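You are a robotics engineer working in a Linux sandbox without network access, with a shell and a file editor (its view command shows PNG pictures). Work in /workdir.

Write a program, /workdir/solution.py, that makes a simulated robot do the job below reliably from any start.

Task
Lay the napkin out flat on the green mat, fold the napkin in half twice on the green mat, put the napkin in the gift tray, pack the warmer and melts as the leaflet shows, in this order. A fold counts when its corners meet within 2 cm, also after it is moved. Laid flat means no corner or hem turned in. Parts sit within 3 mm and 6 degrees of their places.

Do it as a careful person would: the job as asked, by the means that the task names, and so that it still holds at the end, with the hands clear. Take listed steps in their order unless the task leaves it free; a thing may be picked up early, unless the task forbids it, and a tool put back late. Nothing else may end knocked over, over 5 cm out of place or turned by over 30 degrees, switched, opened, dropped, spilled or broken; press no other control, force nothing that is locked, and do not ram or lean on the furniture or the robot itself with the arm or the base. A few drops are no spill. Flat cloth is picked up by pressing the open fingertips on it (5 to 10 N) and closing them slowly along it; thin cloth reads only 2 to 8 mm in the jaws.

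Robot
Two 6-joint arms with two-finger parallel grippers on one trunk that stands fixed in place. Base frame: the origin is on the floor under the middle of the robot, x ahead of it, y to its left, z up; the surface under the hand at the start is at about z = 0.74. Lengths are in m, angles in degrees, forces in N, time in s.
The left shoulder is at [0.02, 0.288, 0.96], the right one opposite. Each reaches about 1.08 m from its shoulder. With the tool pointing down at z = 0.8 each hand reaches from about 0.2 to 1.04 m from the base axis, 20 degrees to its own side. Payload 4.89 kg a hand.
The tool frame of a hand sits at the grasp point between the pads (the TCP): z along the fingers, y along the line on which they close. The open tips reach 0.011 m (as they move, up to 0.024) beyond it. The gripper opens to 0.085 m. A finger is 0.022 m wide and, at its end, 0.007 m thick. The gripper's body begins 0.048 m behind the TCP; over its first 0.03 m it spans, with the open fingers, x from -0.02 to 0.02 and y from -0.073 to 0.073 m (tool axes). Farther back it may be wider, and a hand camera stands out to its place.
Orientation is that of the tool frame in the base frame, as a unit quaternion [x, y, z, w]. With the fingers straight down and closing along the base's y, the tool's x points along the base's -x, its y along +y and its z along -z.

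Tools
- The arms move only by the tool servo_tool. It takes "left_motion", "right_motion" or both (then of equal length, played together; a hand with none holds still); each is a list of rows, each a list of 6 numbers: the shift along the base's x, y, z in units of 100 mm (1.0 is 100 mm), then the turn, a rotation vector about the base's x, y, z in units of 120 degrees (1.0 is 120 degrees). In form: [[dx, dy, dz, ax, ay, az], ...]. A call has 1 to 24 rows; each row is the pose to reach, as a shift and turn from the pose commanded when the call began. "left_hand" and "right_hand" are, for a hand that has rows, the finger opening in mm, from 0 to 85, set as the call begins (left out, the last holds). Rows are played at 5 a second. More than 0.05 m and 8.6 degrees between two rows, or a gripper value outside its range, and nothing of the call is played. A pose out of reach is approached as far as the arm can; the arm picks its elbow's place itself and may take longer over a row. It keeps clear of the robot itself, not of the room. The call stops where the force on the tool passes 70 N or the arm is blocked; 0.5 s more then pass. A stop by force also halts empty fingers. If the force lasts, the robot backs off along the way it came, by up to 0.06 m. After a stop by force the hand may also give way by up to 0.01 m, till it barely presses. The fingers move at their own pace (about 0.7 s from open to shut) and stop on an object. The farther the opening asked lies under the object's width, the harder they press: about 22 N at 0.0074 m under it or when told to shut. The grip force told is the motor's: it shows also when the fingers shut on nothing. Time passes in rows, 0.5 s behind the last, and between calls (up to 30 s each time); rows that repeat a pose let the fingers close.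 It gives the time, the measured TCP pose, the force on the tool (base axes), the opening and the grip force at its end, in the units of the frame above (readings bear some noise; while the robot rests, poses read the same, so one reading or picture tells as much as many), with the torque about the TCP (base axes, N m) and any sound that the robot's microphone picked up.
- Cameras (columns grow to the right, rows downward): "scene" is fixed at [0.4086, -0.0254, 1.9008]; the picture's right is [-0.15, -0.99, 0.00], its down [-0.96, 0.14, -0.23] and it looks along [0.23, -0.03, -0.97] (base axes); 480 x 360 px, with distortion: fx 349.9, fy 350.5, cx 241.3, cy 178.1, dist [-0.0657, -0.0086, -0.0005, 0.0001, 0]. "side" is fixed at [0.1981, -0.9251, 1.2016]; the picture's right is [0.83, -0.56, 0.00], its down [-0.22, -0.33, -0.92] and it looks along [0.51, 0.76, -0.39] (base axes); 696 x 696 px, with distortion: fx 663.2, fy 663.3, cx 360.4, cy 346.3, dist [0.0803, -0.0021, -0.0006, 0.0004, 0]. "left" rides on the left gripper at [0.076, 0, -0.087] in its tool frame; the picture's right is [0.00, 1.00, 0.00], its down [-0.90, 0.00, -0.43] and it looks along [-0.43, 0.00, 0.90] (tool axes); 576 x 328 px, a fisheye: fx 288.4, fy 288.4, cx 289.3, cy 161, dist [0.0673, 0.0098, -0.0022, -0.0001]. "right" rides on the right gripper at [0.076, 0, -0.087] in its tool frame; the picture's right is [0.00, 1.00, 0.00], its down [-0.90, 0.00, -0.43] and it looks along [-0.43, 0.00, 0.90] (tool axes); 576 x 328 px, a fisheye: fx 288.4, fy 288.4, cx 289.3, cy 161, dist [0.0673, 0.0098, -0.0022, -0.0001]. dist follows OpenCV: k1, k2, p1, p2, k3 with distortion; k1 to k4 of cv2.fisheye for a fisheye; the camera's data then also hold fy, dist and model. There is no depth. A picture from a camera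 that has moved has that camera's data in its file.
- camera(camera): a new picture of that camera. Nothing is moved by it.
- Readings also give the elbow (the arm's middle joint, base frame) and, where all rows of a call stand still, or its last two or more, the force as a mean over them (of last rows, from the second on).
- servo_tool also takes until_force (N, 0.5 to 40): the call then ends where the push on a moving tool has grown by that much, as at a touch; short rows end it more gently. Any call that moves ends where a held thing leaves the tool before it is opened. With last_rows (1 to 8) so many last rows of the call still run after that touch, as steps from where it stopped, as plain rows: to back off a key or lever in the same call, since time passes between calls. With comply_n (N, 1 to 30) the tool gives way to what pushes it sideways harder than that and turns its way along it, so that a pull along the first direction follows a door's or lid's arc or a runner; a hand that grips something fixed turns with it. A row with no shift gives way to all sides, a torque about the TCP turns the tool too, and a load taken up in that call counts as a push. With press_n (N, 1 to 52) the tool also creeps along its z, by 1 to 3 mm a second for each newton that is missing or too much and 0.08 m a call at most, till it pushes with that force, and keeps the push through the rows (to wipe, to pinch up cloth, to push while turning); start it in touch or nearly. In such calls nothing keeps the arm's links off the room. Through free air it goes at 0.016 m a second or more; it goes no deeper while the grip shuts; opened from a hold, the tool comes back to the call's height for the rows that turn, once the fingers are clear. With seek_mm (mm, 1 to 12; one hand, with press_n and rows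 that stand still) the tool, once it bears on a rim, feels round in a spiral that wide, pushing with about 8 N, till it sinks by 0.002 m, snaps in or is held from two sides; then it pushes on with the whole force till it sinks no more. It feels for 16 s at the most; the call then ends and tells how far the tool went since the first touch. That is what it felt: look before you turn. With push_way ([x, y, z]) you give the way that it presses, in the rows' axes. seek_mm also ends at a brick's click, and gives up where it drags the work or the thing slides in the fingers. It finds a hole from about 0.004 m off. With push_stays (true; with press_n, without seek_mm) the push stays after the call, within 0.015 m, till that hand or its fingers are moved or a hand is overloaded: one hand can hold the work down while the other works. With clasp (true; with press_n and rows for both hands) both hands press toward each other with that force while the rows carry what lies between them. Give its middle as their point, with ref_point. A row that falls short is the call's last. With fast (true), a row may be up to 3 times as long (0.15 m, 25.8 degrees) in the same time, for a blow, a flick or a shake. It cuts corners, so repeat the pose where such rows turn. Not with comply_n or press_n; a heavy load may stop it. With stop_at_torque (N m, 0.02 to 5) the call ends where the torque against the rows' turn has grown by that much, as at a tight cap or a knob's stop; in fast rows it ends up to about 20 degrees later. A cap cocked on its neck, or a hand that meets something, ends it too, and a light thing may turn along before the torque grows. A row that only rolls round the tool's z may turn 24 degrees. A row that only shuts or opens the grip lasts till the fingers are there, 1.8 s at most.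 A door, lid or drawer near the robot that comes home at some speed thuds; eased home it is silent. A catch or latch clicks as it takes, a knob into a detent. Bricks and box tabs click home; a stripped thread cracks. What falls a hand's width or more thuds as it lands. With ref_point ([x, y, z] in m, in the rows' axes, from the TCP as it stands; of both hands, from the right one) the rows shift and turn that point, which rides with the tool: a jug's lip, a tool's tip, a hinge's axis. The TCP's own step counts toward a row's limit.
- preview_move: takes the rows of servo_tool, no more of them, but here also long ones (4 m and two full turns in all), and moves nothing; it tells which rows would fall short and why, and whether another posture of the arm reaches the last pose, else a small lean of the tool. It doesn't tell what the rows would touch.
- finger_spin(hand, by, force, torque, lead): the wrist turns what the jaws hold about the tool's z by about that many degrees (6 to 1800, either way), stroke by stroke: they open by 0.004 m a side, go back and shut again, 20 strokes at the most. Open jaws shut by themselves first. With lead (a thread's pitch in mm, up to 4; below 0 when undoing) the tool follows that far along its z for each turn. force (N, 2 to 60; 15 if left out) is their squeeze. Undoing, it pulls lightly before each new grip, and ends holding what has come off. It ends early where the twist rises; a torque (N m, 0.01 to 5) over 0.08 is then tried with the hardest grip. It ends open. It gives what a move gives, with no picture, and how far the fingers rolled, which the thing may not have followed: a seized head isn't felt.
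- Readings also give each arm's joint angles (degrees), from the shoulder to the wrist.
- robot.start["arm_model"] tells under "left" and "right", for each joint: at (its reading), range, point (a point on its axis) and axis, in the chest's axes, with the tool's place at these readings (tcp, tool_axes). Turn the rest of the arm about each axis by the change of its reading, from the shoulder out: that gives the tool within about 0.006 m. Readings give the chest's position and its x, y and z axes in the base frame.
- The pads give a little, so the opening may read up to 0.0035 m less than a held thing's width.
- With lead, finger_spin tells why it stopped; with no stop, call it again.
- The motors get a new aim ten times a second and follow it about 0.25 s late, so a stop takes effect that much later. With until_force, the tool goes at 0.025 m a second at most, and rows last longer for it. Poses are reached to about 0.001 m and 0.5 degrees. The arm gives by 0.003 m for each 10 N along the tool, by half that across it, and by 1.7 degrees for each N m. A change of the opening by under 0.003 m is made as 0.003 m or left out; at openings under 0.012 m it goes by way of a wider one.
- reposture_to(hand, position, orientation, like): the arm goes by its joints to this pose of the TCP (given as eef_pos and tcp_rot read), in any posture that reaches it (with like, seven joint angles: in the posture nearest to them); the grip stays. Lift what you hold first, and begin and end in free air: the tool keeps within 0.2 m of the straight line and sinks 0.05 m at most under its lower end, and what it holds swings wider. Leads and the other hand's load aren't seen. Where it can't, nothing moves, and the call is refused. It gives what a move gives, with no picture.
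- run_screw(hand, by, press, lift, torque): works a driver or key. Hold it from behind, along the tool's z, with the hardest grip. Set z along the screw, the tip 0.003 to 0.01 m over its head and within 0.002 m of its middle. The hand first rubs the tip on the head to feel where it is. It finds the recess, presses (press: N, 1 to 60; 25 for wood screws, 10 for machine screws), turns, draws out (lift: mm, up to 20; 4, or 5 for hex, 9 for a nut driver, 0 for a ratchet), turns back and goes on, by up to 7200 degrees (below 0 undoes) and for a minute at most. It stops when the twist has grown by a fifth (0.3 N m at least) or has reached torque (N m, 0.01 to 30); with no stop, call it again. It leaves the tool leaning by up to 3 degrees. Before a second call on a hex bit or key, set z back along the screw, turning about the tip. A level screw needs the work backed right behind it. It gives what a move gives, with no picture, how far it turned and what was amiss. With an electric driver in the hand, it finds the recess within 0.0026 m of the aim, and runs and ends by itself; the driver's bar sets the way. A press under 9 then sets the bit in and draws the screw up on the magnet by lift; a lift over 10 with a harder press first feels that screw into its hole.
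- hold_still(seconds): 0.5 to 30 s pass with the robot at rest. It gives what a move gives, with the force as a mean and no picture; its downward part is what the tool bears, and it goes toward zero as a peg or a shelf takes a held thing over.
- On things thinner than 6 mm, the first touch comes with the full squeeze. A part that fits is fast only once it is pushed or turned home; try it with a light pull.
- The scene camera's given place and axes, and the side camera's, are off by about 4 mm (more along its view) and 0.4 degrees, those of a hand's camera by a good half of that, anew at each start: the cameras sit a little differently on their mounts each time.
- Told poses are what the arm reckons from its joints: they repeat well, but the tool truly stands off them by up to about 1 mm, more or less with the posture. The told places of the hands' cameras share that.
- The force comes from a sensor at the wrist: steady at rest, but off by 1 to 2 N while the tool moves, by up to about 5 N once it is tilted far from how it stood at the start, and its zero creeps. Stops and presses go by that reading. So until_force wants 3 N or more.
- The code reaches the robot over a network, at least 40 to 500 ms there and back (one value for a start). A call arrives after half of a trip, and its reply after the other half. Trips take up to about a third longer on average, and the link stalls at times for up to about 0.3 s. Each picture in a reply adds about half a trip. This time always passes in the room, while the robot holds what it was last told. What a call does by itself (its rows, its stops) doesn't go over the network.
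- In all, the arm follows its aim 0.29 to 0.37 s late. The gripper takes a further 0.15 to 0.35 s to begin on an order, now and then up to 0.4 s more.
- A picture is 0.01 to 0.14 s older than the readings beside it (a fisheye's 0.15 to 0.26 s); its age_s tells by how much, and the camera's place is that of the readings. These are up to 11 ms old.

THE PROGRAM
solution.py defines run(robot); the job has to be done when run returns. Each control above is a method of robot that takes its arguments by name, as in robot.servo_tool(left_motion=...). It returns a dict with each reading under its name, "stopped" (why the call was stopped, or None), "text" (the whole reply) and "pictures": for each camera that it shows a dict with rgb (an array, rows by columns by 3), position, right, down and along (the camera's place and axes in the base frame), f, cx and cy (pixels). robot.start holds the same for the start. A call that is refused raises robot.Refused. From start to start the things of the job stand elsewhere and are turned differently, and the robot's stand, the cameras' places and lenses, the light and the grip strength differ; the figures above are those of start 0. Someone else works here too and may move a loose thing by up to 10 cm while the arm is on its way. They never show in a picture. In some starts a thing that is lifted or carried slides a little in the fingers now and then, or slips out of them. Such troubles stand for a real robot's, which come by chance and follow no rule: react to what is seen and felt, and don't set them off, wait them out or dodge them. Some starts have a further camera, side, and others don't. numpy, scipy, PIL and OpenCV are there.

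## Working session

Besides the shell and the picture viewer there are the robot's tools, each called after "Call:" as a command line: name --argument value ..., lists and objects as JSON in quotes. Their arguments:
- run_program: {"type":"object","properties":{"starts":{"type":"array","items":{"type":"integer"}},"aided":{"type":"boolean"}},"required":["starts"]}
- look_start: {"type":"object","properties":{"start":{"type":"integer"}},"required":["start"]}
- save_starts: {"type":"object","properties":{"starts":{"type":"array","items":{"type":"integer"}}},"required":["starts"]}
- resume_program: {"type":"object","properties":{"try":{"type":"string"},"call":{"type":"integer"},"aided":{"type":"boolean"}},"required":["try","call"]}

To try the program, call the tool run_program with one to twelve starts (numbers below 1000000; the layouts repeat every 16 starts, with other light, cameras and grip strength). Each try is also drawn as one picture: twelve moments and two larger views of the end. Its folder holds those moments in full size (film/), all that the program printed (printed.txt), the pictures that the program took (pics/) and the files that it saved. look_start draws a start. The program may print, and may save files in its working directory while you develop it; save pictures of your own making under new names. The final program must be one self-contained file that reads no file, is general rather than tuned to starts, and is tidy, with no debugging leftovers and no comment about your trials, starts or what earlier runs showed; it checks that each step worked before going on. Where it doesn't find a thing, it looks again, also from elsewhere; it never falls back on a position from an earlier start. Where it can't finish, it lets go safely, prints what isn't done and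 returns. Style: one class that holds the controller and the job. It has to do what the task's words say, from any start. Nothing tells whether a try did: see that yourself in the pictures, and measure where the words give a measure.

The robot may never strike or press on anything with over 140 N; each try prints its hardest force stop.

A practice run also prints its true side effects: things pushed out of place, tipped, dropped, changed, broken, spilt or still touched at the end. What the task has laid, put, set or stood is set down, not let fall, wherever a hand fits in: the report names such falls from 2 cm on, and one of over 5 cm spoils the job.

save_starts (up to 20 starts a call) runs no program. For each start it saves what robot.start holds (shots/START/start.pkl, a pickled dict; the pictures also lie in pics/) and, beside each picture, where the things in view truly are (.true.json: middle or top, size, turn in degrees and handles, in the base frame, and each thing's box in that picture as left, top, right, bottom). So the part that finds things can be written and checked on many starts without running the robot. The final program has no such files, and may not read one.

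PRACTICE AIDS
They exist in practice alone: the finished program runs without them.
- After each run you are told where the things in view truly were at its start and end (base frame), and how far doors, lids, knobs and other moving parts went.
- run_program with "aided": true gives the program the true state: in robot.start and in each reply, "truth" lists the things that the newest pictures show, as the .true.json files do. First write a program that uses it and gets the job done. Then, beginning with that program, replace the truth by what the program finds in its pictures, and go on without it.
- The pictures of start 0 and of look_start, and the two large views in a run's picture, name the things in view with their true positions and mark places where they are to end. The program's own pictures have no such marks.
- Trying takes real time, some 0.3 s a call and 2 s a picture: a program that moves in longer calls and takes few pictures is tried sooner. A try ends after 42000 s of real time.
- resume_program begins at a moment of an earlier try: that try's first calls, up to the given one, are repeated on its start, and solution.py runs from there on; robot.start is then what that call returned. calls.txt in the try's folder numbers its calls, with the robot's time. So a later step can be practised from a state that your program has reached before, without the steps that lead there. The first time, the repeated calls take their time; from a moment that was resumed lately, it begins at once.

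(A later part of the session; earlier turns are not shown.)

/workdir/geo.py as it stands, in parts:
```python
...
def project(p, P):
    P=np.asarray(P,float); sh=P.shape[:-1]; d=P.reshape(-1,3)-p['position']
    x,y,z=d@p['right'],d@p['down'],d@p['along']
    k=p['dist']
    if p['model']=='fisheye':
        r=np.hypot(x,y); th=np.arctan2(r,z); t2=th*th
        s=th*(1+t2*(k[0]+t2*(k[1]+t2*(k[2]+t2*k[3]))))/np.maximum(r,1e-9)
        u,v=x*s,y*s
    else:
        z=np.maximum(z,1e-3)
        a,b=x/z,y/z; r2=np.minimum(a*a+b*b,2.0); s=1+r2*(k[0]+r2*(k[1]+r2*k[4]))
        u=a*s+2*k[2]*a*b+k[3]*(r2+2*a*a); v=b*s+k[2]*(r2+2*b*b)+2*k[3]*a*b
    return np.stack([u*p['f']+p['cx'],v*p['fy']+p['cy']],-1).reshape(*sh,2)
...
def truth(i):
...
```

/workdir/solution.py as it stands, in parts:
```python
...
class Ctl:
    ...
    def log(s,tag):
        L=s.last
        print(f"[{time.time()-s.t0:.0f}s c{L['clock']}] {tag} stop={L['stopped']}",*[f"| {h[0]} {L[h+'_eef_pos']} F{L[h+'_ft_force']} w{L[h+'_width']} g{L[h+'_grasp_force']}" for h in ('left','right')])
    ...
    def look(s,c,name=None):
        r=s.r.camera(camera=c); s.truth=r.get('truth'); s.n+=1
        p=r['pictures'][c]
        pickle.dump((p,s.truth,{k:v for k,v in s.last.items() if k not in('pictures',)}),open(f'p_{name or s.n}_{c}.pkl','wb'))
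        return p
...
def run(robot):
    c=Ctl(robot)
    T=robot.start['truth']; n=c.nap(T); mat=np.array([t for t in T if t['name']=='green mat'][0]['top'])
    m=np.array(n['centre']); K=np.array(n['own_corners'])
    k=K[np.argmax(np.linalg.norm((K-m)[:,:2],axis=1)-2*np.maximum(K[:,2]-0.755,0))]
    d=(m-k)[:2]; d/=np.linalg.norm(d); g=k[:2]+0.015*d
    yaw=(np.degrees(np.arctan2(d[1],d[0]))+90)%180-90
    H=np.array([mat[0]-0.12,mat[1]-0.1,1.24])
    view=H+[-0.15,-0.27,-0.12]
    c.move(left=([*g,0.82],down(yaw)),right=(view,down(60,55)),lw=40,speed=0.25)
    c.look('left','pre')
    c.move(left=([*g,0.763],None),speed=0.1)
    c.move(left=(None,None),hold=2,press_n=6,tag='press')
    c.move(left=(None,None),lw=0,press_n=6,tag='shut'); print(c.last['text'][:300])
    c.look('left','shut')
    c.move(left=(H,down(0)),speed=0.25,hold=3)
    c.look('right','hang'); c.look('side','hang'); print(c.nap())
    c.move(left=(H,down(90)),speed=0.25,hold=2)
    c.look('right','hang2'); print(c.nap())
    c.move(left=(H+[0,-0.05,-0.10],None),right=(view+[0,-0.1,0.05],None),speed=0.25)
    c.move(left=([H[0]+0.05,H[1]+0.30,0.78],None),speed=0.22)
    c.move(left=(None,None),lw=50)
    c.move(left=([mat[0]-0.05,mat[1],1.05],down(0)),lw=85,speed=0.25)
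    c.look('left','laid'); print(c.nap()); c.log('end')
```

View /workdir/v/a.png

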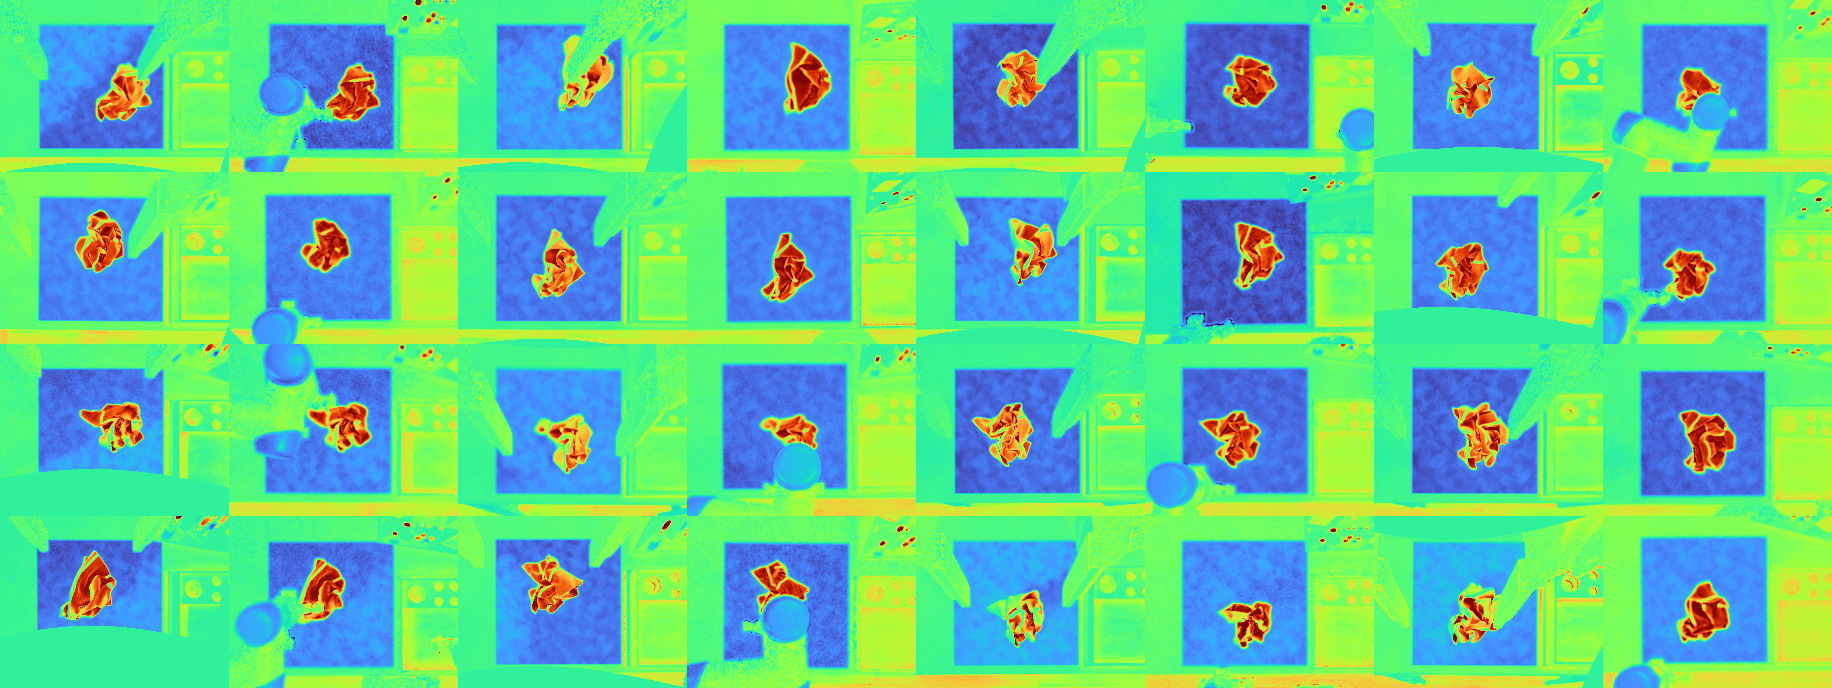

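```bash
cd /workdir; mkdir -p src; cat > src/a_head.py <<'E'
"""Spread, fold and pack a napkin, then pack a melt warmer and its wax melts into a gift tray."""
import cv2
import numpy as np
from scipy import ndimage, optimize
from scipy.spatial.transform import Rotation

HANDS = ("left", "right")
TABLE = 0.74
SHOULDER_Z = 0.96
ARM_AXIS = {"left": np.array([0.06, 0.42]), "right": np.array([0.06, -0.42])}
YAW_RANGE = {"left": (-160.0, 135.0), "right": (-130.0, 155.0)}
TIP = 0.023            # how far nearly shut fingertips reach beyond the TCP
MAT = 0.44
NAPKIN = 0.30
CELL = 0.0015          # metres per pixel in top views of the mat


class Failed(Exception):
    """A step could not be done."""


def unit(degrees):
    return np.array([np.cos(np.radians(degrees)), np.sin(np.radians(degrees))])


def heading(v):
    return float(np.degrees(np.arctan2(v[1], v[0])))


def wrap(degrees, period=360.0):
    return (degrees + period / 2) % period - period / 2


def norm(v):
    return np.linalg.norm(v, axis=-1)


def disc(radius):
    size = 2 * int(round(radius)) + 1
    return cv2.getStructuringElement(cv2.MORPH_ELLIPSE, (size, size))


def project(pic, points):
    """Pixels at which a picture shows points of the base frame."""
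    d = np.asarray(points, float) - pic["position"]
    x, y, z = d @ pic["right"], d @ pic["down"], d @ pic["along"]
    k = pic.get("dist", np.zeros(5))
    if pic.get("model") == "fisheye":
        r = np.maximum(np.hypot(x, y), 1e-9)
        t = np.arctan2(r, z)
        s = t * np.polyval([k[3], k[2], k[1], k[0], 1.0], t * t) / r
        u, v = x * s, y * s
    else:
        a, b = x / np.maximum(z, 1e-3), y / np.maximum(z, 1e-3)
        r2 = np.minimum(a * a + b * b, 1.5)
        s = np.polyval([k[4], k[1], k[0], 1.0], r2)
        u = a * s + 2 * k[2] * a * b + k[3] * (r2 + 2 * a * a)
        v = b * s + k[2] * (r2 + 2 * b * b) + 2 * k[3] * a * b
    return np.stack([u * pic["f"] + pic["cx"], v * pic.get("fy", pic["f"]) + pic["cy"]], -1)


def grid(centre, half_x, half_y, cell):
    """The x and y of every pixel of a top view; rows run along x, columns along y."""
    xs = centre[0] + np.arange(-round(half_x / cell), round(half_x / cell) + 1) * cell
    ys = centre[1] + np.arange(-round(half_y / cell), round(half_y / cell) + 1) * cell
    return np.stack(np.meshgrid(xs, ys, indexing="ij"), -1)


def top_view(pic, xy, z):
    """The picture's colours on the level z, and which of them lie inside the picture."""
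    uv = project(pic, np.concatenate([xy, np.full(xy.shape[:-1] + (1,), z)], -1)).astype(np.float32)
    rows, cols = pic["rgb"].shape[:2]
    seen = (uv[..., 0] > 0) & (uv[..., 0] < cols - 1) & (uv[..., 1] > 0) & (uv[..., 1] < rows - 1)
    rgb = cv2.remap(np.ascontiguousarray(pic["rgb"]), uv[..., 0], uv[..., 1], cv2.INTER_LINEAR)
    return rgb.astype(np.float32), seen


def tints(rgb):
    """Red over green and green over blue, as logarithms: they hardly change with shade."""
    logs = np.log(rgb + 8.0)
    return logs[..., 0] - logs[..., 1], logs[..., 1] - logs[..., 2]


def largest(mask, weight=None):
    labels, count = ndimage.label(mask)
    if not count:
        return np.zeros(mask.shape, bool)
    sizes = ndimage.sum(mask if weight is None else weight, labels, np.arange(1, count + 1))
    return labels == 1 + np.argmax(sizes)


E
cat > src/b_motion.py <<'E'
class GiftPacker:
    """The controller and the job.

    A pose is [x, y, z, yaw, lean x, lean y]. Yaw is the heading of the hand: its camera trails
    and its jaws close across it. Lean is the level way in which the fingers point, in degrees.
    """

    def __init__(self, robot):
        self.robot = robot
        self.now = robot.start
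        self.mat = None
        self.inward = {hand: 0.0 for hand in HANDS}

    # ------------------------------------------------------------------ motion

    @staticmethod
    def attitude(pose):
        lean = Rotation.from_rotvec([pose[5], -pose[4], 0.0], degrees=True)
        return lean * Rotation.from_euler("yz", [180.0, pose[3]], degrees=True)

    def pose(self, hand):
        turn = Rotation.from_quat(self.now[hand + "_tcp_rot"])
        along = turn.apply([0.0, 0.0, 1.0])
        lean = along[:2] / max(norm(along[:2]), 1e-9) * np.degrees(np.arccos(np.clip(-along[2], -1, 1)))
        upright = Rotation.from_rotvec([-lean[1], lean[0], 0.0], degrees=True) * turn
        return np.array([*self.now[hand + "_eef_pos"], heading(upright.apply([-1.0, 0.0, 0.0])), *lean])

    def width(self, hand):
        return self.now[hand + "_width"]

    def reaches(self, hand, pose):
        along = self.attitude(pose).apply([0.0, 0.0, 1.0])
        wrist = np.asarray(pose[:3]) - 0.242 * along
        out = wrist[:2] - ARM_AXIS[hand]
        pitch = np.arctan2(along[:2] @ out / norm(out), -along[2])
        radius = np.sqrt(max(out @ out - 0.134 ** 2, 0.0))
        return np.hypot(radius - 0.1 * np.cos(pitch), wrist[2] - 0.1 * np.sin(pitch) - SHOULDER_Z) < 0.802

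    def aim(self, hand, xy, z, yaw=0.0, lean=(0.0, 0.0), way=None):
        """A pose; where the arm would fall short, the hand leans outward (or along way) as needed."""
        out = unit(heading(xy - ARM_AXIS[hand]) if way is None else way)
        for more in range(0, 62, 2):
            pose = np.array([*xy, z, np.clip(yaw, *YAW_RANGE[hand]), *(np.asarray(lean) + more * out)])
            if self.reaches(hand, pose):
                break
        return pose

    def raised(self, hand, by):
        pose = self.pose(hand)
        return self.aim(hand, pose[:2], pose[2] + by, pose[3], pose[4:])

    def call(self, name, **arguments):
        self.now = getattr(self.robot, name)(**arguments)
        return self.now["stopped"]

    def go(self, paths, speed=0.24, grip=None, **options):
        """Take the hands through lists of poses together. Returns why the move stopped, or None."""
        paths = {hand: [self.pose(hand), *np.atleast_2d(path)] for hand, path in paths.items()}
        count = max(len(path) for path in paths.values())
        paths = {hand: np.array(path + path[-1:] * (count - len(path))) for hand, path in paths.items()}
        spans = np.full(count - 1, 1e-3)
        for path in paths.values():
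            turns = Rotation.concatenate([self.attitude(pose) for pose in path])
            steps = np.diff(path, axis=0)
            angles = np.maximum(np.degrees((turns[1:] * turns[:-1].inv()).magnitude()), norm(steps[:, 3:]))
            spans = np.maximum(spans, np.maximum(norm(steps[:, :3]) / speed, angles / 40.0))
        knots = np.concatenate([[0.0], np.cumsum(spans)])
        pace = np.ones(int(np.ceil(knots[-1] / 0.2)) + (knots[-1] > 0.3))
        pace[[0, -1]] = 0.5
        times = np.cumsum(pace) / pace.sum() * knots[-1]
        poses = {hand: np.array([np.interp(times, knots, column) for column in path.T]).T
                 for hand, path in paths.items()}
        origin = {hand: path[0] for hand, path in paths.items()}
        for part in np.array_split(np.arange(len(times)), -(-len(times) // 24)):
            arguments = dict(options)
            for hand in paths:
                back = self.attitude(origin[hand]).inv()
                arguments[hand + "_motion"] = [
                    [*((pose[:3] - origin[hand][:3]) * 10).tolist(),
                     *((self.attitude(pose) * back).as_rotvec(degrees=True) / 120).tolist()]
                    for pose in poses[hand][part]]
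                if grip and hand in grip:
                    arguments[hand + "_hand"] = float(grip[hand])
                origin[hand] = poses[hand][part[-1]]
            if self.call("servo_tool", **arguments):
                return self.now["stopped"]
        return None

    def stay(self, hands, rows=1, grip=None, **options):
        """Rows that stand still: to open, shut or press."""
        for hand in hands:
            options[hand + "_motion"] = [[0.0] * 6] * rows
            if grip is not None:
                options[hand + "_hand"] = float(grip)
        return self.call("servo_tool", **options)

    def look(self, camera):
        return self.robot.camera(camera=camera)["pictures"][camera]

E
cat > src/c_cloth_vision.py <<'E'
    # ------------------------------------------------------------------ seeing the mat and the napkin

    @staticmethod
    def find_mat(pics):
        """The middle of the green square, from pictures that may each show only part of it."""
        cell = 0.004
        xy = grid((0.7, 0.1), 0.55, 0.7, cell)
        votes = np.zeros(xy.shape[:2], np.float32)
        for pic in pics:
            rgb, seen = top_view(pic, xy, TABLE)
            red, yellow = tints(cv2.GaussianBlur(rgb, (0, 0), 1.0))
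            green = seen & (red < -0.1) & (yellow > 0.22)
            votes += cv2.morphologyEx(green.astype(np.uint8), cv2.MORPH_OPEN, disc(2))
        side = int(round(MAT / cell)) | 1
        inside = cv2.boxFilter(np.minimum(votes, 1.0), -1, (side, side), borderType=cv2.BORDER_CONSTANT)
        if inside.max() < 0.3:
            return None
        return xy[inside > inside.max() - 0.002].mean(0)

    def see_cloth(self, pic):
        """The napkin as seen from above: its mask, its area and its outline."""
        xy = grid(self.mat + (0.07, 0.08), 0.30, 0.31, CELL)
        rgb, seen = top_view(pic, xy, TABLE + 0.003)
        rgb = cv2.GaussianBlur(rgb, (0, 0), 0.8)
        red, yellow = tints(rgb)
        on_mat = seen & (np.abs(xy - self.mat).max(-1) < MAT / 2 - 0.007)
        green = on_mat & (red < -0.08)
        if green.sum() < 500:
            return None
        mat_red, mat_light = np.median(red[green]), np.median(rgb[..., 1][green])
        strong = seen & (red > 0.4) & (red > 0.75 * yellow) & (rgb[..., 0] > 0.3 * mat_light)
        pale = on_mat & (red > 0.2 * mat_red) & ((rgb[..., 0] > 0.95 * mat_light) | (red > 0.25))
        strong = cv2.morphologyEx(strong.astype(np.uint8), cv2.MORPH_CLOSE, disc(5)) > 0
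        mask = cv2.morphologyEx((strong | pale).astype(np.uint8), cv2.MORPH_OPEN, disc(1)) > 0
        mask = ndimage.binary_fill_holes(largest(mask, (strong & on_mat) + 0.1 * mask))
        if mask.sum() * CELL ** 2 < 0.002:
            return None
        contour = max(cv2.findContours(mask.astype(np.uint8), cv2.RETR_EXTERNAL, cv2.CHAIN_APPROX_NONE)[0], key=len)
        return {"xy": xy, "rgb": rgb, "mask": mask, "seen": seen, "green": green,
                "area": mask.sum() * CELL ** 2, "outline": xy[contour[:, 0, 1], contour[:, 0, 0]]}

    @staticmethod
    def inward_at(cloth, point, radius=0.045):
        """The way from a point of the outline into the napkin, and how much of a disc there it fills."""
        near = cloth["xy"][cloth["mask"]] - point
        near = near[norm(near) < radius]
        if not len(near):
            return 0.0, 0.0
        return heading(near.mean(0)), len(near) * CELL ** 2 / (np.pi * radius ** 2)

E
cat > src/d_cloth.py <<'E'
    # ------------------------------------------------------------------ handling the napkin

    def on_mat(self, x, y):
        return self.mat + (x, y)

    def park(self, hand):
        if hand == "left":
            return self.aim(hand, self.on_mat(-0.12, 0.27), 1.0)
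        return self.aim(hand, self.on_mat(-0.17, -0.38), 1.0)

    def survey(self):
        """Look down on the whole mat with the left hand, the right one out of the way."""
        rise = {hand: self.raised(hand, max(0.0, 0.88 - self.pose(hand)[2])) for hand in HANDS}
        self.go({"left": [rise["left"], self.aim("left", self.on_mat(-0.11, 0.02), 1.17)],
                 "right": [rise["right"], self.park("right")]}, grip={"left": 85, "right": 85})
        return self.see_cloth(self.look("left"))

    def pinch_pose(self, hand, xy, inward):
        """The hand on the napkin, jaws closing level and, as far as reach allows, across inward."""
        low, high = YAW_RANGE[hand]
        yaw = wrap(inward) if low + 30 < wrap(inward) < high - 30 else wrap(inward + 180)
        pose = np.array([*xy, TABLE + TIP, yaw, 0.0, 0.0])
        if self.reaches(hand, pose):
            return pose
        out = heading(xy - ARM_AXIS[hand])
        way = out + np.clip(wrap(yaw - out, 180), -30, 30)
        pose = self.aim(hand, xy, TABLE + TIP, way, way=way)
        slant = np.radians(norm(pose[4:]))
        pose[:2] -= (TIP * np.sin(slant) - 0.008) * unit(way)
        pose[2] = TABLE + TIP * np.cos(slant) + 0.011 * np.sin(slant)
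        return pose

    def pinch(self, targets, opening=38):
        """Press the open fingertips on the napkin and shut them. targets: hand -> (place, inward)."""
        poses = {hand: self.pinch_pose(hand, *target) for hand, target in targets.items()}
        paths = {}
        for hand, pose in poses.items():
            self.inward[hand] = targets[hand][1] - pose[3]
            paths[hand] = [pose + (0, 0, 0.08, 0, 0, 0), pose + (0, 0, 0.012, 0, 0, 0)]
        self.go(paths, grip={hand: opening for hand in poses})
        self.go(poses, speed=0.04, press_n=6)
        self.stay(poses, grip=0, press_n=6)
        return all(self.width(hand) > 0.0009 for hand in poses)

    def hold(self, hand, xy, z, toward, lean=0.0):
        """A pose for a hand that holds the napkin, turned so that the cloth leaves it along toward."""
        return self.aim(hand, xy, z, wrap(toward - self.inward[hand]), lean * unit(toward))

    def let_go(self, hands):
        self.stay(hands, grip=36)

    def trail(self):
        """Let the napkin hang from the left hand and lay it along the mat's diagonal, tail to the robot."""
        start, way = self.on_mat(-0.19, -0.18), unit(45)
        yaw = wrap(45 - self.inward["left"], 180)
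        self.go({"left": [self.raised("left", 0.15), self.aim("left", start, TABLE + 0.48, yaw)]})
        self.go({"left": [self.aim("left", start + along * way, TABLE + up, yaw)
                          for along, up in ((0.1, 0.44), (0.47, 0.09), (0.52, 0.035))]}, speed=0.22)

    def right_view(self):
        self.go({"right": [self.raised("right", max(0.0, 0.86 - self.pose("right")[2])),
                           self.aim("right", self.on_mat(-0.17, -0.12), 1.0, 30)]}, grip={"right": 85})
        return self.see_cloth(self.look("right"))

    def stretch(self, middle, z, span, left_toward=-90, right_toward=90, lean=0.0):
        return {"left": self.hold("left", middle + (0, span / 2), z, left_toward, lean),
                "right": self.hold("right", middle - (0, span / 2), z, right_toward, lean)}

    def carry(self, stations, speed=0.22):
        return self.go({hand: [station[hand] for station in stations] for hand in HANDS}, speed=speed)

    def span(self):
        return norm(self.pose("left")[:2] - self.pose("right")[:2])

    def spread(self):
        cloth = self.survey()
        fills = [self.inward_at(cloth, point)[1] for point in cloth["outline"][::4]]
        tip = cloth["outline"][::4][np.argmin(fills)]
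        for attempt in range(4):
            inward = self.inward_at(cloth, tip)[0]
            self.note("tip", cloth, [tip])
            ok = self.pinch({"left": (tip + 0.022 * unit(inward), inward)})
            self.trail()
            cloth = self.right_view()
            grip = self.pose("left")[:2]
            tip = cloth["outline"][np.argmax(norm(cloth["outline"] - grip))]
            self.note(f"trail ok={ok} L={norm(tip - grip):.3f}", cloth, [tip])
            if norm(tip - grip) > 0.375:
                break
            self.let_go(["left"])
            self.go({"right": self.park("right"), "left": self.raised("left", 0.12)})
        ring = cloth["outline"][np.abs(norm(cloth["outline"] - tip) - 0.115) < 0.002]
        axis = unit(heading(grip - tip) + 90)
        hem = ring[np.argmax(np.abs((ring - tip) @ axis))]
        inward = self.inward_at(cloth, hem, 0.03)[0]
        self.note("hem", cloth, [tip, hem])
        ok = self.pinch({"right": (hem + 0.014 * unit(inward), inward)})
        span = self.span()
        self.note(f"hem held {ok} span {span:.3f}")
        yaws = {hand: self.pose(hand)[3] for hand in HANDS}

        def station(x, up):
            return {"left": self.aim("left", self.on_mat(x, 0.03 + span / 2), TABLE + up, 90),
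                    "right": self.aim("right", self.on_mat(x, 0.03 - span / 2), TABLE + up, 60)}
        self.carry([{hand: self.raised(hand, 0.2) for hand in HANDS}, station(-0.2, 0.34)])
        self.stay(HANDS, 3)
        self.note("stretched", side=True)
        self.carry([station(-0.15, 0.30), station(0.11, 0.05)])
        self.let_go(["right"])
        cloth = self.right_view()
        grip = self.pose("left")[:2]
        ring = cloth["outline"][norm(cloth["outline"] - grip) < 0.33]
        corner = ring[np.argmin(ring[:, 0])]
        inward = self.inward_at(cloth, corner)[0]
        self.note(f"corner d={norm(corner - grip):.3f}", cloth, [corner])
        ok = self.pinch({"right": (corner + 0.022 * unit(inward), inward)})
        span = min(self.span(), 0.275)
        self.note(f"corner held {ok} span {span:.3f}")
        self.carry([{hand: self.raised(hand, 0.2) for hand in HANDS},
                    self.stretch(self.on_mat(0.12, -0.02), TABLE + 0.35, span, -70, 70)])
        self.stay(HANDS, 3)
        self.note("stretched", side=True)
        self.carry([self.stretch(self.on_mat(0.08, -0.02), TABLE + 0.31, span, -60, 60),
                    self.stretch(self.on_mat(-0.14, -0.02), TABLE + 0.07, span, -45, 45, 15),
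                    self.stretch(self.on_mat(-0.175, -0.02), TABLE + 0.03, span, -45, 45, 20)])
        self.let_go(HANDS)
        cloth = self.survey()
        self.note("laid", cloth)

E
cat > src/z_dev.py <<'E'

import time, json, os
class Dev(GiftPacker):
    def __init__(self, robot):
        super().__init__(robot); self.t0=time.time(); self.k=0; self.truth=robot.start.get('truth'); self.logf=open('log.txt','w')
    def w(self,*a): print(f"[{time.time()-self.t0:.0f}s c{self.now['clock']}]",*a,file=self.logf,flush=True)
    def call(self,name,**a):
        r=super().call(name,**a); n=self.now
        self.w('  ',name,{k:(len(v) if k.endswith('motion') else v) for k,v in a.items()},'STOP '+str(r) if r else '',*[f"|{h[0]} {np.round(self.pose(h),4).tolist()[:3]}{np.round(self.pose(h)[3:]).tolist()} F{n[h+'_ft_force']} w{n[h+'_width']} g{n[h+'_grasp_force']}" for h in HANDS if h+'_motion' in a])
        known=('clock','left','right','chest')
        for line in n['text'].split('\n'):
            if not line.startswith(known): self.w('      TEXT',line[:300])
        return r
    def look(self,camera):
        r=self.robot.camera(camera=camera); self.truth=r.get('truth') or self.truth
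        self.w('   look',camera); self.pic=r['pictures'][camera]
        with open('truth.txt','a') as f: print(json.dumps({'cam':camera,'pos':list(self.pic['position']),'truth':r.get('truth')}),file=f)
        return self.pic
    def true(self,name):
        for t in self.truth or []:
            if t['name']==name: return t
    def note(self,text,cloth=None,marks=(),side=False):
        if side and 'side' in self.robot.start.get('pictures',{}): self.look('side')
        n=self.true('napkin'); self.k+=1
        self.w(f'N{self.k}',text,'' if cloth is None else f"area {cloth['area']:.4f}",'' if not n else f"TRUE open {n['lies_open']} top {n['top_z']} "+str(np.round((np.array(n['own_corners'])-[*self.mat,TABLE])*1000).astype(int).tolist()))
        if cloth is not None:
            im=cloth['rgb'].astype(np.uint8).copy(); o=cloth['xy'][0,0]
            px=lambda p:(int((p[1]-o[1])/CELL),int((p[0]-o[0])/CELL))
            for p in cloth['outline']: im[px(p)[1],px(p)[0]]=(255,255,255)
            for p in marks: cv2.circle(im,px(p),6,(0,0,255),2)
            if n:
                for p in n['own_corners']: cv2.circle(im,px(p),3,(0,255,255),1)
            im=np.ascontiguousarray(im[::-1,::-1]); cv2.putText(im,text[:44],(3,im.shape[0]-6),0,0.5,(255,255,255),1)
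            cv2.imwrite(f'n{self.k:02d}.png',im[...,::-1])
E
cat > src/run1.py <<'E'
def run(robot):
    c=Dev(robot)
    c.mat=c.find_mat([robot.start['pictures'][k] for k in ('scene','left')])
    c.w('mat',c.mat)
    c.spread()
E
cat src/a_head.py src/b_motion.py src/c_cloth_vision.py src/d_cloth.py src/z_dev.py src/run1.py > solution.py
python3 - <<'E'
from geo import start, truth
from solution import *
ims=[]
for i in range(16):
    s=start(i); T=truth(i); M=np.array(T['green mat_top']['top'][:2])
    class R: start=s
    g=GiftPacker(R); g.mat=g.find_mat([s['pictures'][k] for k in ('scene','left')])
    c=g.see_cloth(s['pictures']['left'])
    print(i,((g.mat-M)*1000).round(1),round(c['area'],4),g.pose('left').round(2), g.park('right').round(2),g.aim('left',g.on_mat(-.11,.02),1.17).round(2)[3:])
    im=c['rgb'].astype(np.uint8); im[cv2.morphologyEx(c['mask'].astype(np.uint8),cv2.MORPH_GRADIENT,disc(1))>0]=(0,0,255); ims.append(im[::-1,::-1][100:,100:])
cv2.imwrite('v/a.png',np.vstack([np.hstack(ims[k:k+4]) for k in range(0,16,4)])[...,::-1])
p=np.array([.5,.1,1,40,10,-20]); 
class R: start={'left_tcp_rot':GiftPacker.attitude(p).as_quat(),'left_eef_pos':p[:3]}
print(GiftPacker(R).pose('left'),GiftPacker.attitude(p).apply([0,0,1]))
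E
```

```text
0 [ 0. -6.] 0.0233 [ 0.54  0.13  1.02  0.11  0.11 -0.11] [ 0.53 -0.29  1.    0.    0.    0.  ] [0. 0. 0.]
1 [-4.  0.] 0.0174 [0.64 0.28 1.01 0.   0.   0.  ] [ 0.62 -0.23  1.    0.    0.    0.  ] [0. 0. 0.]
2 [ 2. -2.] 0.025 [0.58 0.24 1.02 0.   0.   0.  ] [ 0.58 -0.23  1.    0.    0.    0.  ] [0. 0. 0.]
3 [-0. -6.] 0.0211 [0.55 0.09 1.05 0.   0.   0.  ] [ 0.48 -0.29  1.    0.    0.    0.  ] [0. 0. 0.]
4 [2. 2.] 0.0242 [0.55 0.38 1.05 0.   0.   0.  ] [ 0.58 -0.08  1.    0.    0.    0.  ] [0. 0. 0.]
5 [-2. -2.] 0.0238 [ 0.64  0.31  1.06  0.    0.   -0.11] [ 0.63 -0.13  1.    0.    0.    0.  ] [0. 0. 0.]
6 [-8.  2.] 0.0248 [ 0.62  0.31  1.02 -0.11  0.11 -0.  ] [ 0.57 -0.08  1.    0.    0.    0.  ] [0. 0. 0.]
7 [-2.  0.] 0.0236 [0.65 0.26 1.09 0.   0.   0.  ] [ 0.53 -0.23  1.    0.    0.    0.  ] [0. 0. 0.]
8 [-2.  2.] 0.0246 [0.63 0.18 1.06 0.   0.   0.  ] [ 0.48 -0.23  1.    0.    0.    0.  ] [0. 0. 0.]
9 [6. 6.] 0.0234 [0.51 0.23 1.06 0.   0.   0.  ] [ 0.63 -0.13  1.    0.    0.    0.  ] [0. 0. 0.]
10 [ 0. -2.] 0.0256 [ 0.52  0.2   1.05  0.11 -0.11 -0.  ] [ 0.58 -0.23  1.    0.    0.    0.  ] [0. 0. 0.]
11 [-4.  0.] 0.0285 [0.52 0.21 1.05 0.   0.   0.  ] [ 0.57 -0.23  1.    0.    0.    0.  ] [0. 0. 0.]
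12 [-4. -4.] 0.0276 [0.63 0.28 0.99 0.11 0.11 0.  ] [ 0.42 -0.14  1.    0.    0.    0.  ] [0. 0. 0.]
13 [-0.  0.] 0.0248 [0.54 0.33 1.07 0.   0.   0.  ] [ 0.48 -0.13  1.    0.    0.    0.  ] [0. 0. 0.]
14 [-4.  2.] 0.0223 [0.5  0.24 1.03 0.   0.11 0.  ] [ 0.52 -0.13  1.    0.    0.    0.  ] [0. 0. 0.]
15 [ 2. -2.] 0.025 [ 0.55  0.23  1.    0.11 -0.11 -0.  ] [ 0.63 -0.23  1.    0.    0.    0.  ] [0. 0. 0.]
[  0.5   0.1   1.   40.   10.  -20. ] [ 0.17013606 -0.34027212 -0.92480733]
```

View /workdir/v/a.png

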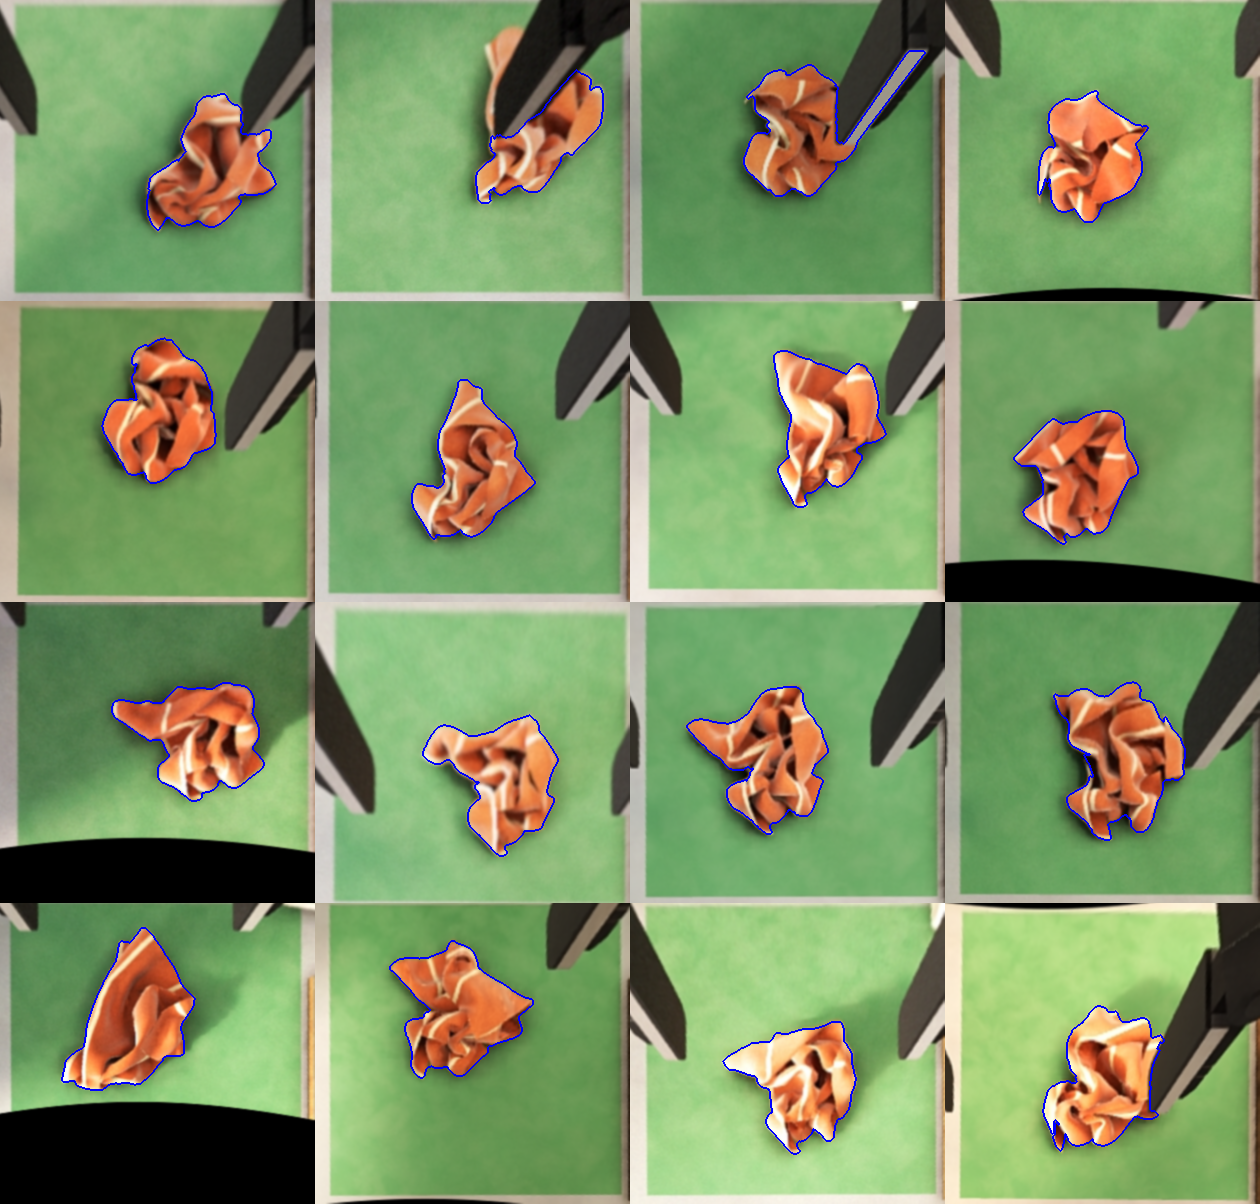

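```bash
cd /workdir; python3 - <<'E'
import re
def sub(f,a,b):
    s=open(f).read(); assert a in s,(f,a); open(f,'w').write(s.replace(a,b))
sub('src/a_head.py','''    rows, cols = pic["rgb"].shape[:2]
    seen = (uv[..., 0] > 0) & (uv[..., 0] < cols - 1) & (uv[..., 1] > 0) & (uv[..., 1] < rows - 1)
''','''    seen = cv2.remap(pic["free"], uv[..., 0], uv[..., 1], cv2.INTER_LINEAR) == 255
''')
sub('src/a_head.py','which of them lie inside the picture','which of them the camera really sees')
sub('src/b_motion.py','''    def look(self, camera):
        return self.robot.camera(camera=camera)["pictures"][camera]
''','''    def look(self, camera):
        return self.unmasked(camera, self.robot.camera(camera=camera)["pictures"][camera])

    def unmasked(self, camera, pic):
        """The picture with "free" added: the pixels that the camera's own fingers do not cover."""
        free = np.full(pic["rgb"].shape[:2], 255, np.uint8)
        if camera in HANDS:
            pose, half = self.pose(camera), self.width(camera) / 2
            tip = 0.027 - 0.014 * (half / 0.0425) ** 3
            for side in (-1, 1):
                for x, ys, zs in ((0.013, (-0.003, 0.011), (-0.03, tip)), (0.018, (0.0, 0.018), (-0.04, tip - 0.022)),
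                                  (0.022, (-0.006, 0.034), (-0.06, tip - 0.036))):
                    box = [(sx * x, side * (half + y), z) for sx in (-1, 1) for y in ys for z in zs]
                    pixels = project(pic, pose[:3] + self.attitude(pose).apply(box))
                    cv2.fillConvexPoly(free, cv2.convexHull(pixels.astype(np.int32)), 0)
        return dict(pic, free=free)
''')
sub('src/z_dev.py',"self.pic=r['pictures'][camera]","self.pic=self.unmasked(camera,r['pictures'][camera])")
sub('src/run1.py',"robot.start['pictures'][k] for","c.unmasked(k,robot.start['pictures'][k]) for")
sub('src/d_cloth.py',"(-0.17, -0.38)","(-0.17, -0.44)")
E
cat src/a_head.py src/b_motion.py src/c_cloth_vision.py src/d_cloth.py src/z_dev.py src/run1.py > solution.py
python3 - <<'E'
from solution import *
import pickle
ims=[]
for f in ['002_start0/p_1_left','003_start0/p_pre_left','002_start0/p_3_left','003_start10/p_shut_left']:
    p,T,L=pickle.load(open(f'runs/{f}.pkl','rb'))
    class R: start=L
    g=GiftPacker(R); p=g.unmasked('left',p); im=p['rgb'].copy(); im[cv2.morphologyEx(p['free'],cv2.MORPH_GRADIENT,disc(1))>0]=(0,0,255); ims.append(im)
cv2.imwrite('v/a.png',np.vstack([np.hstack(ims[k:k+2]) for k in (0,2)])[...,::-1])
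E
```

```text
(no output)
```

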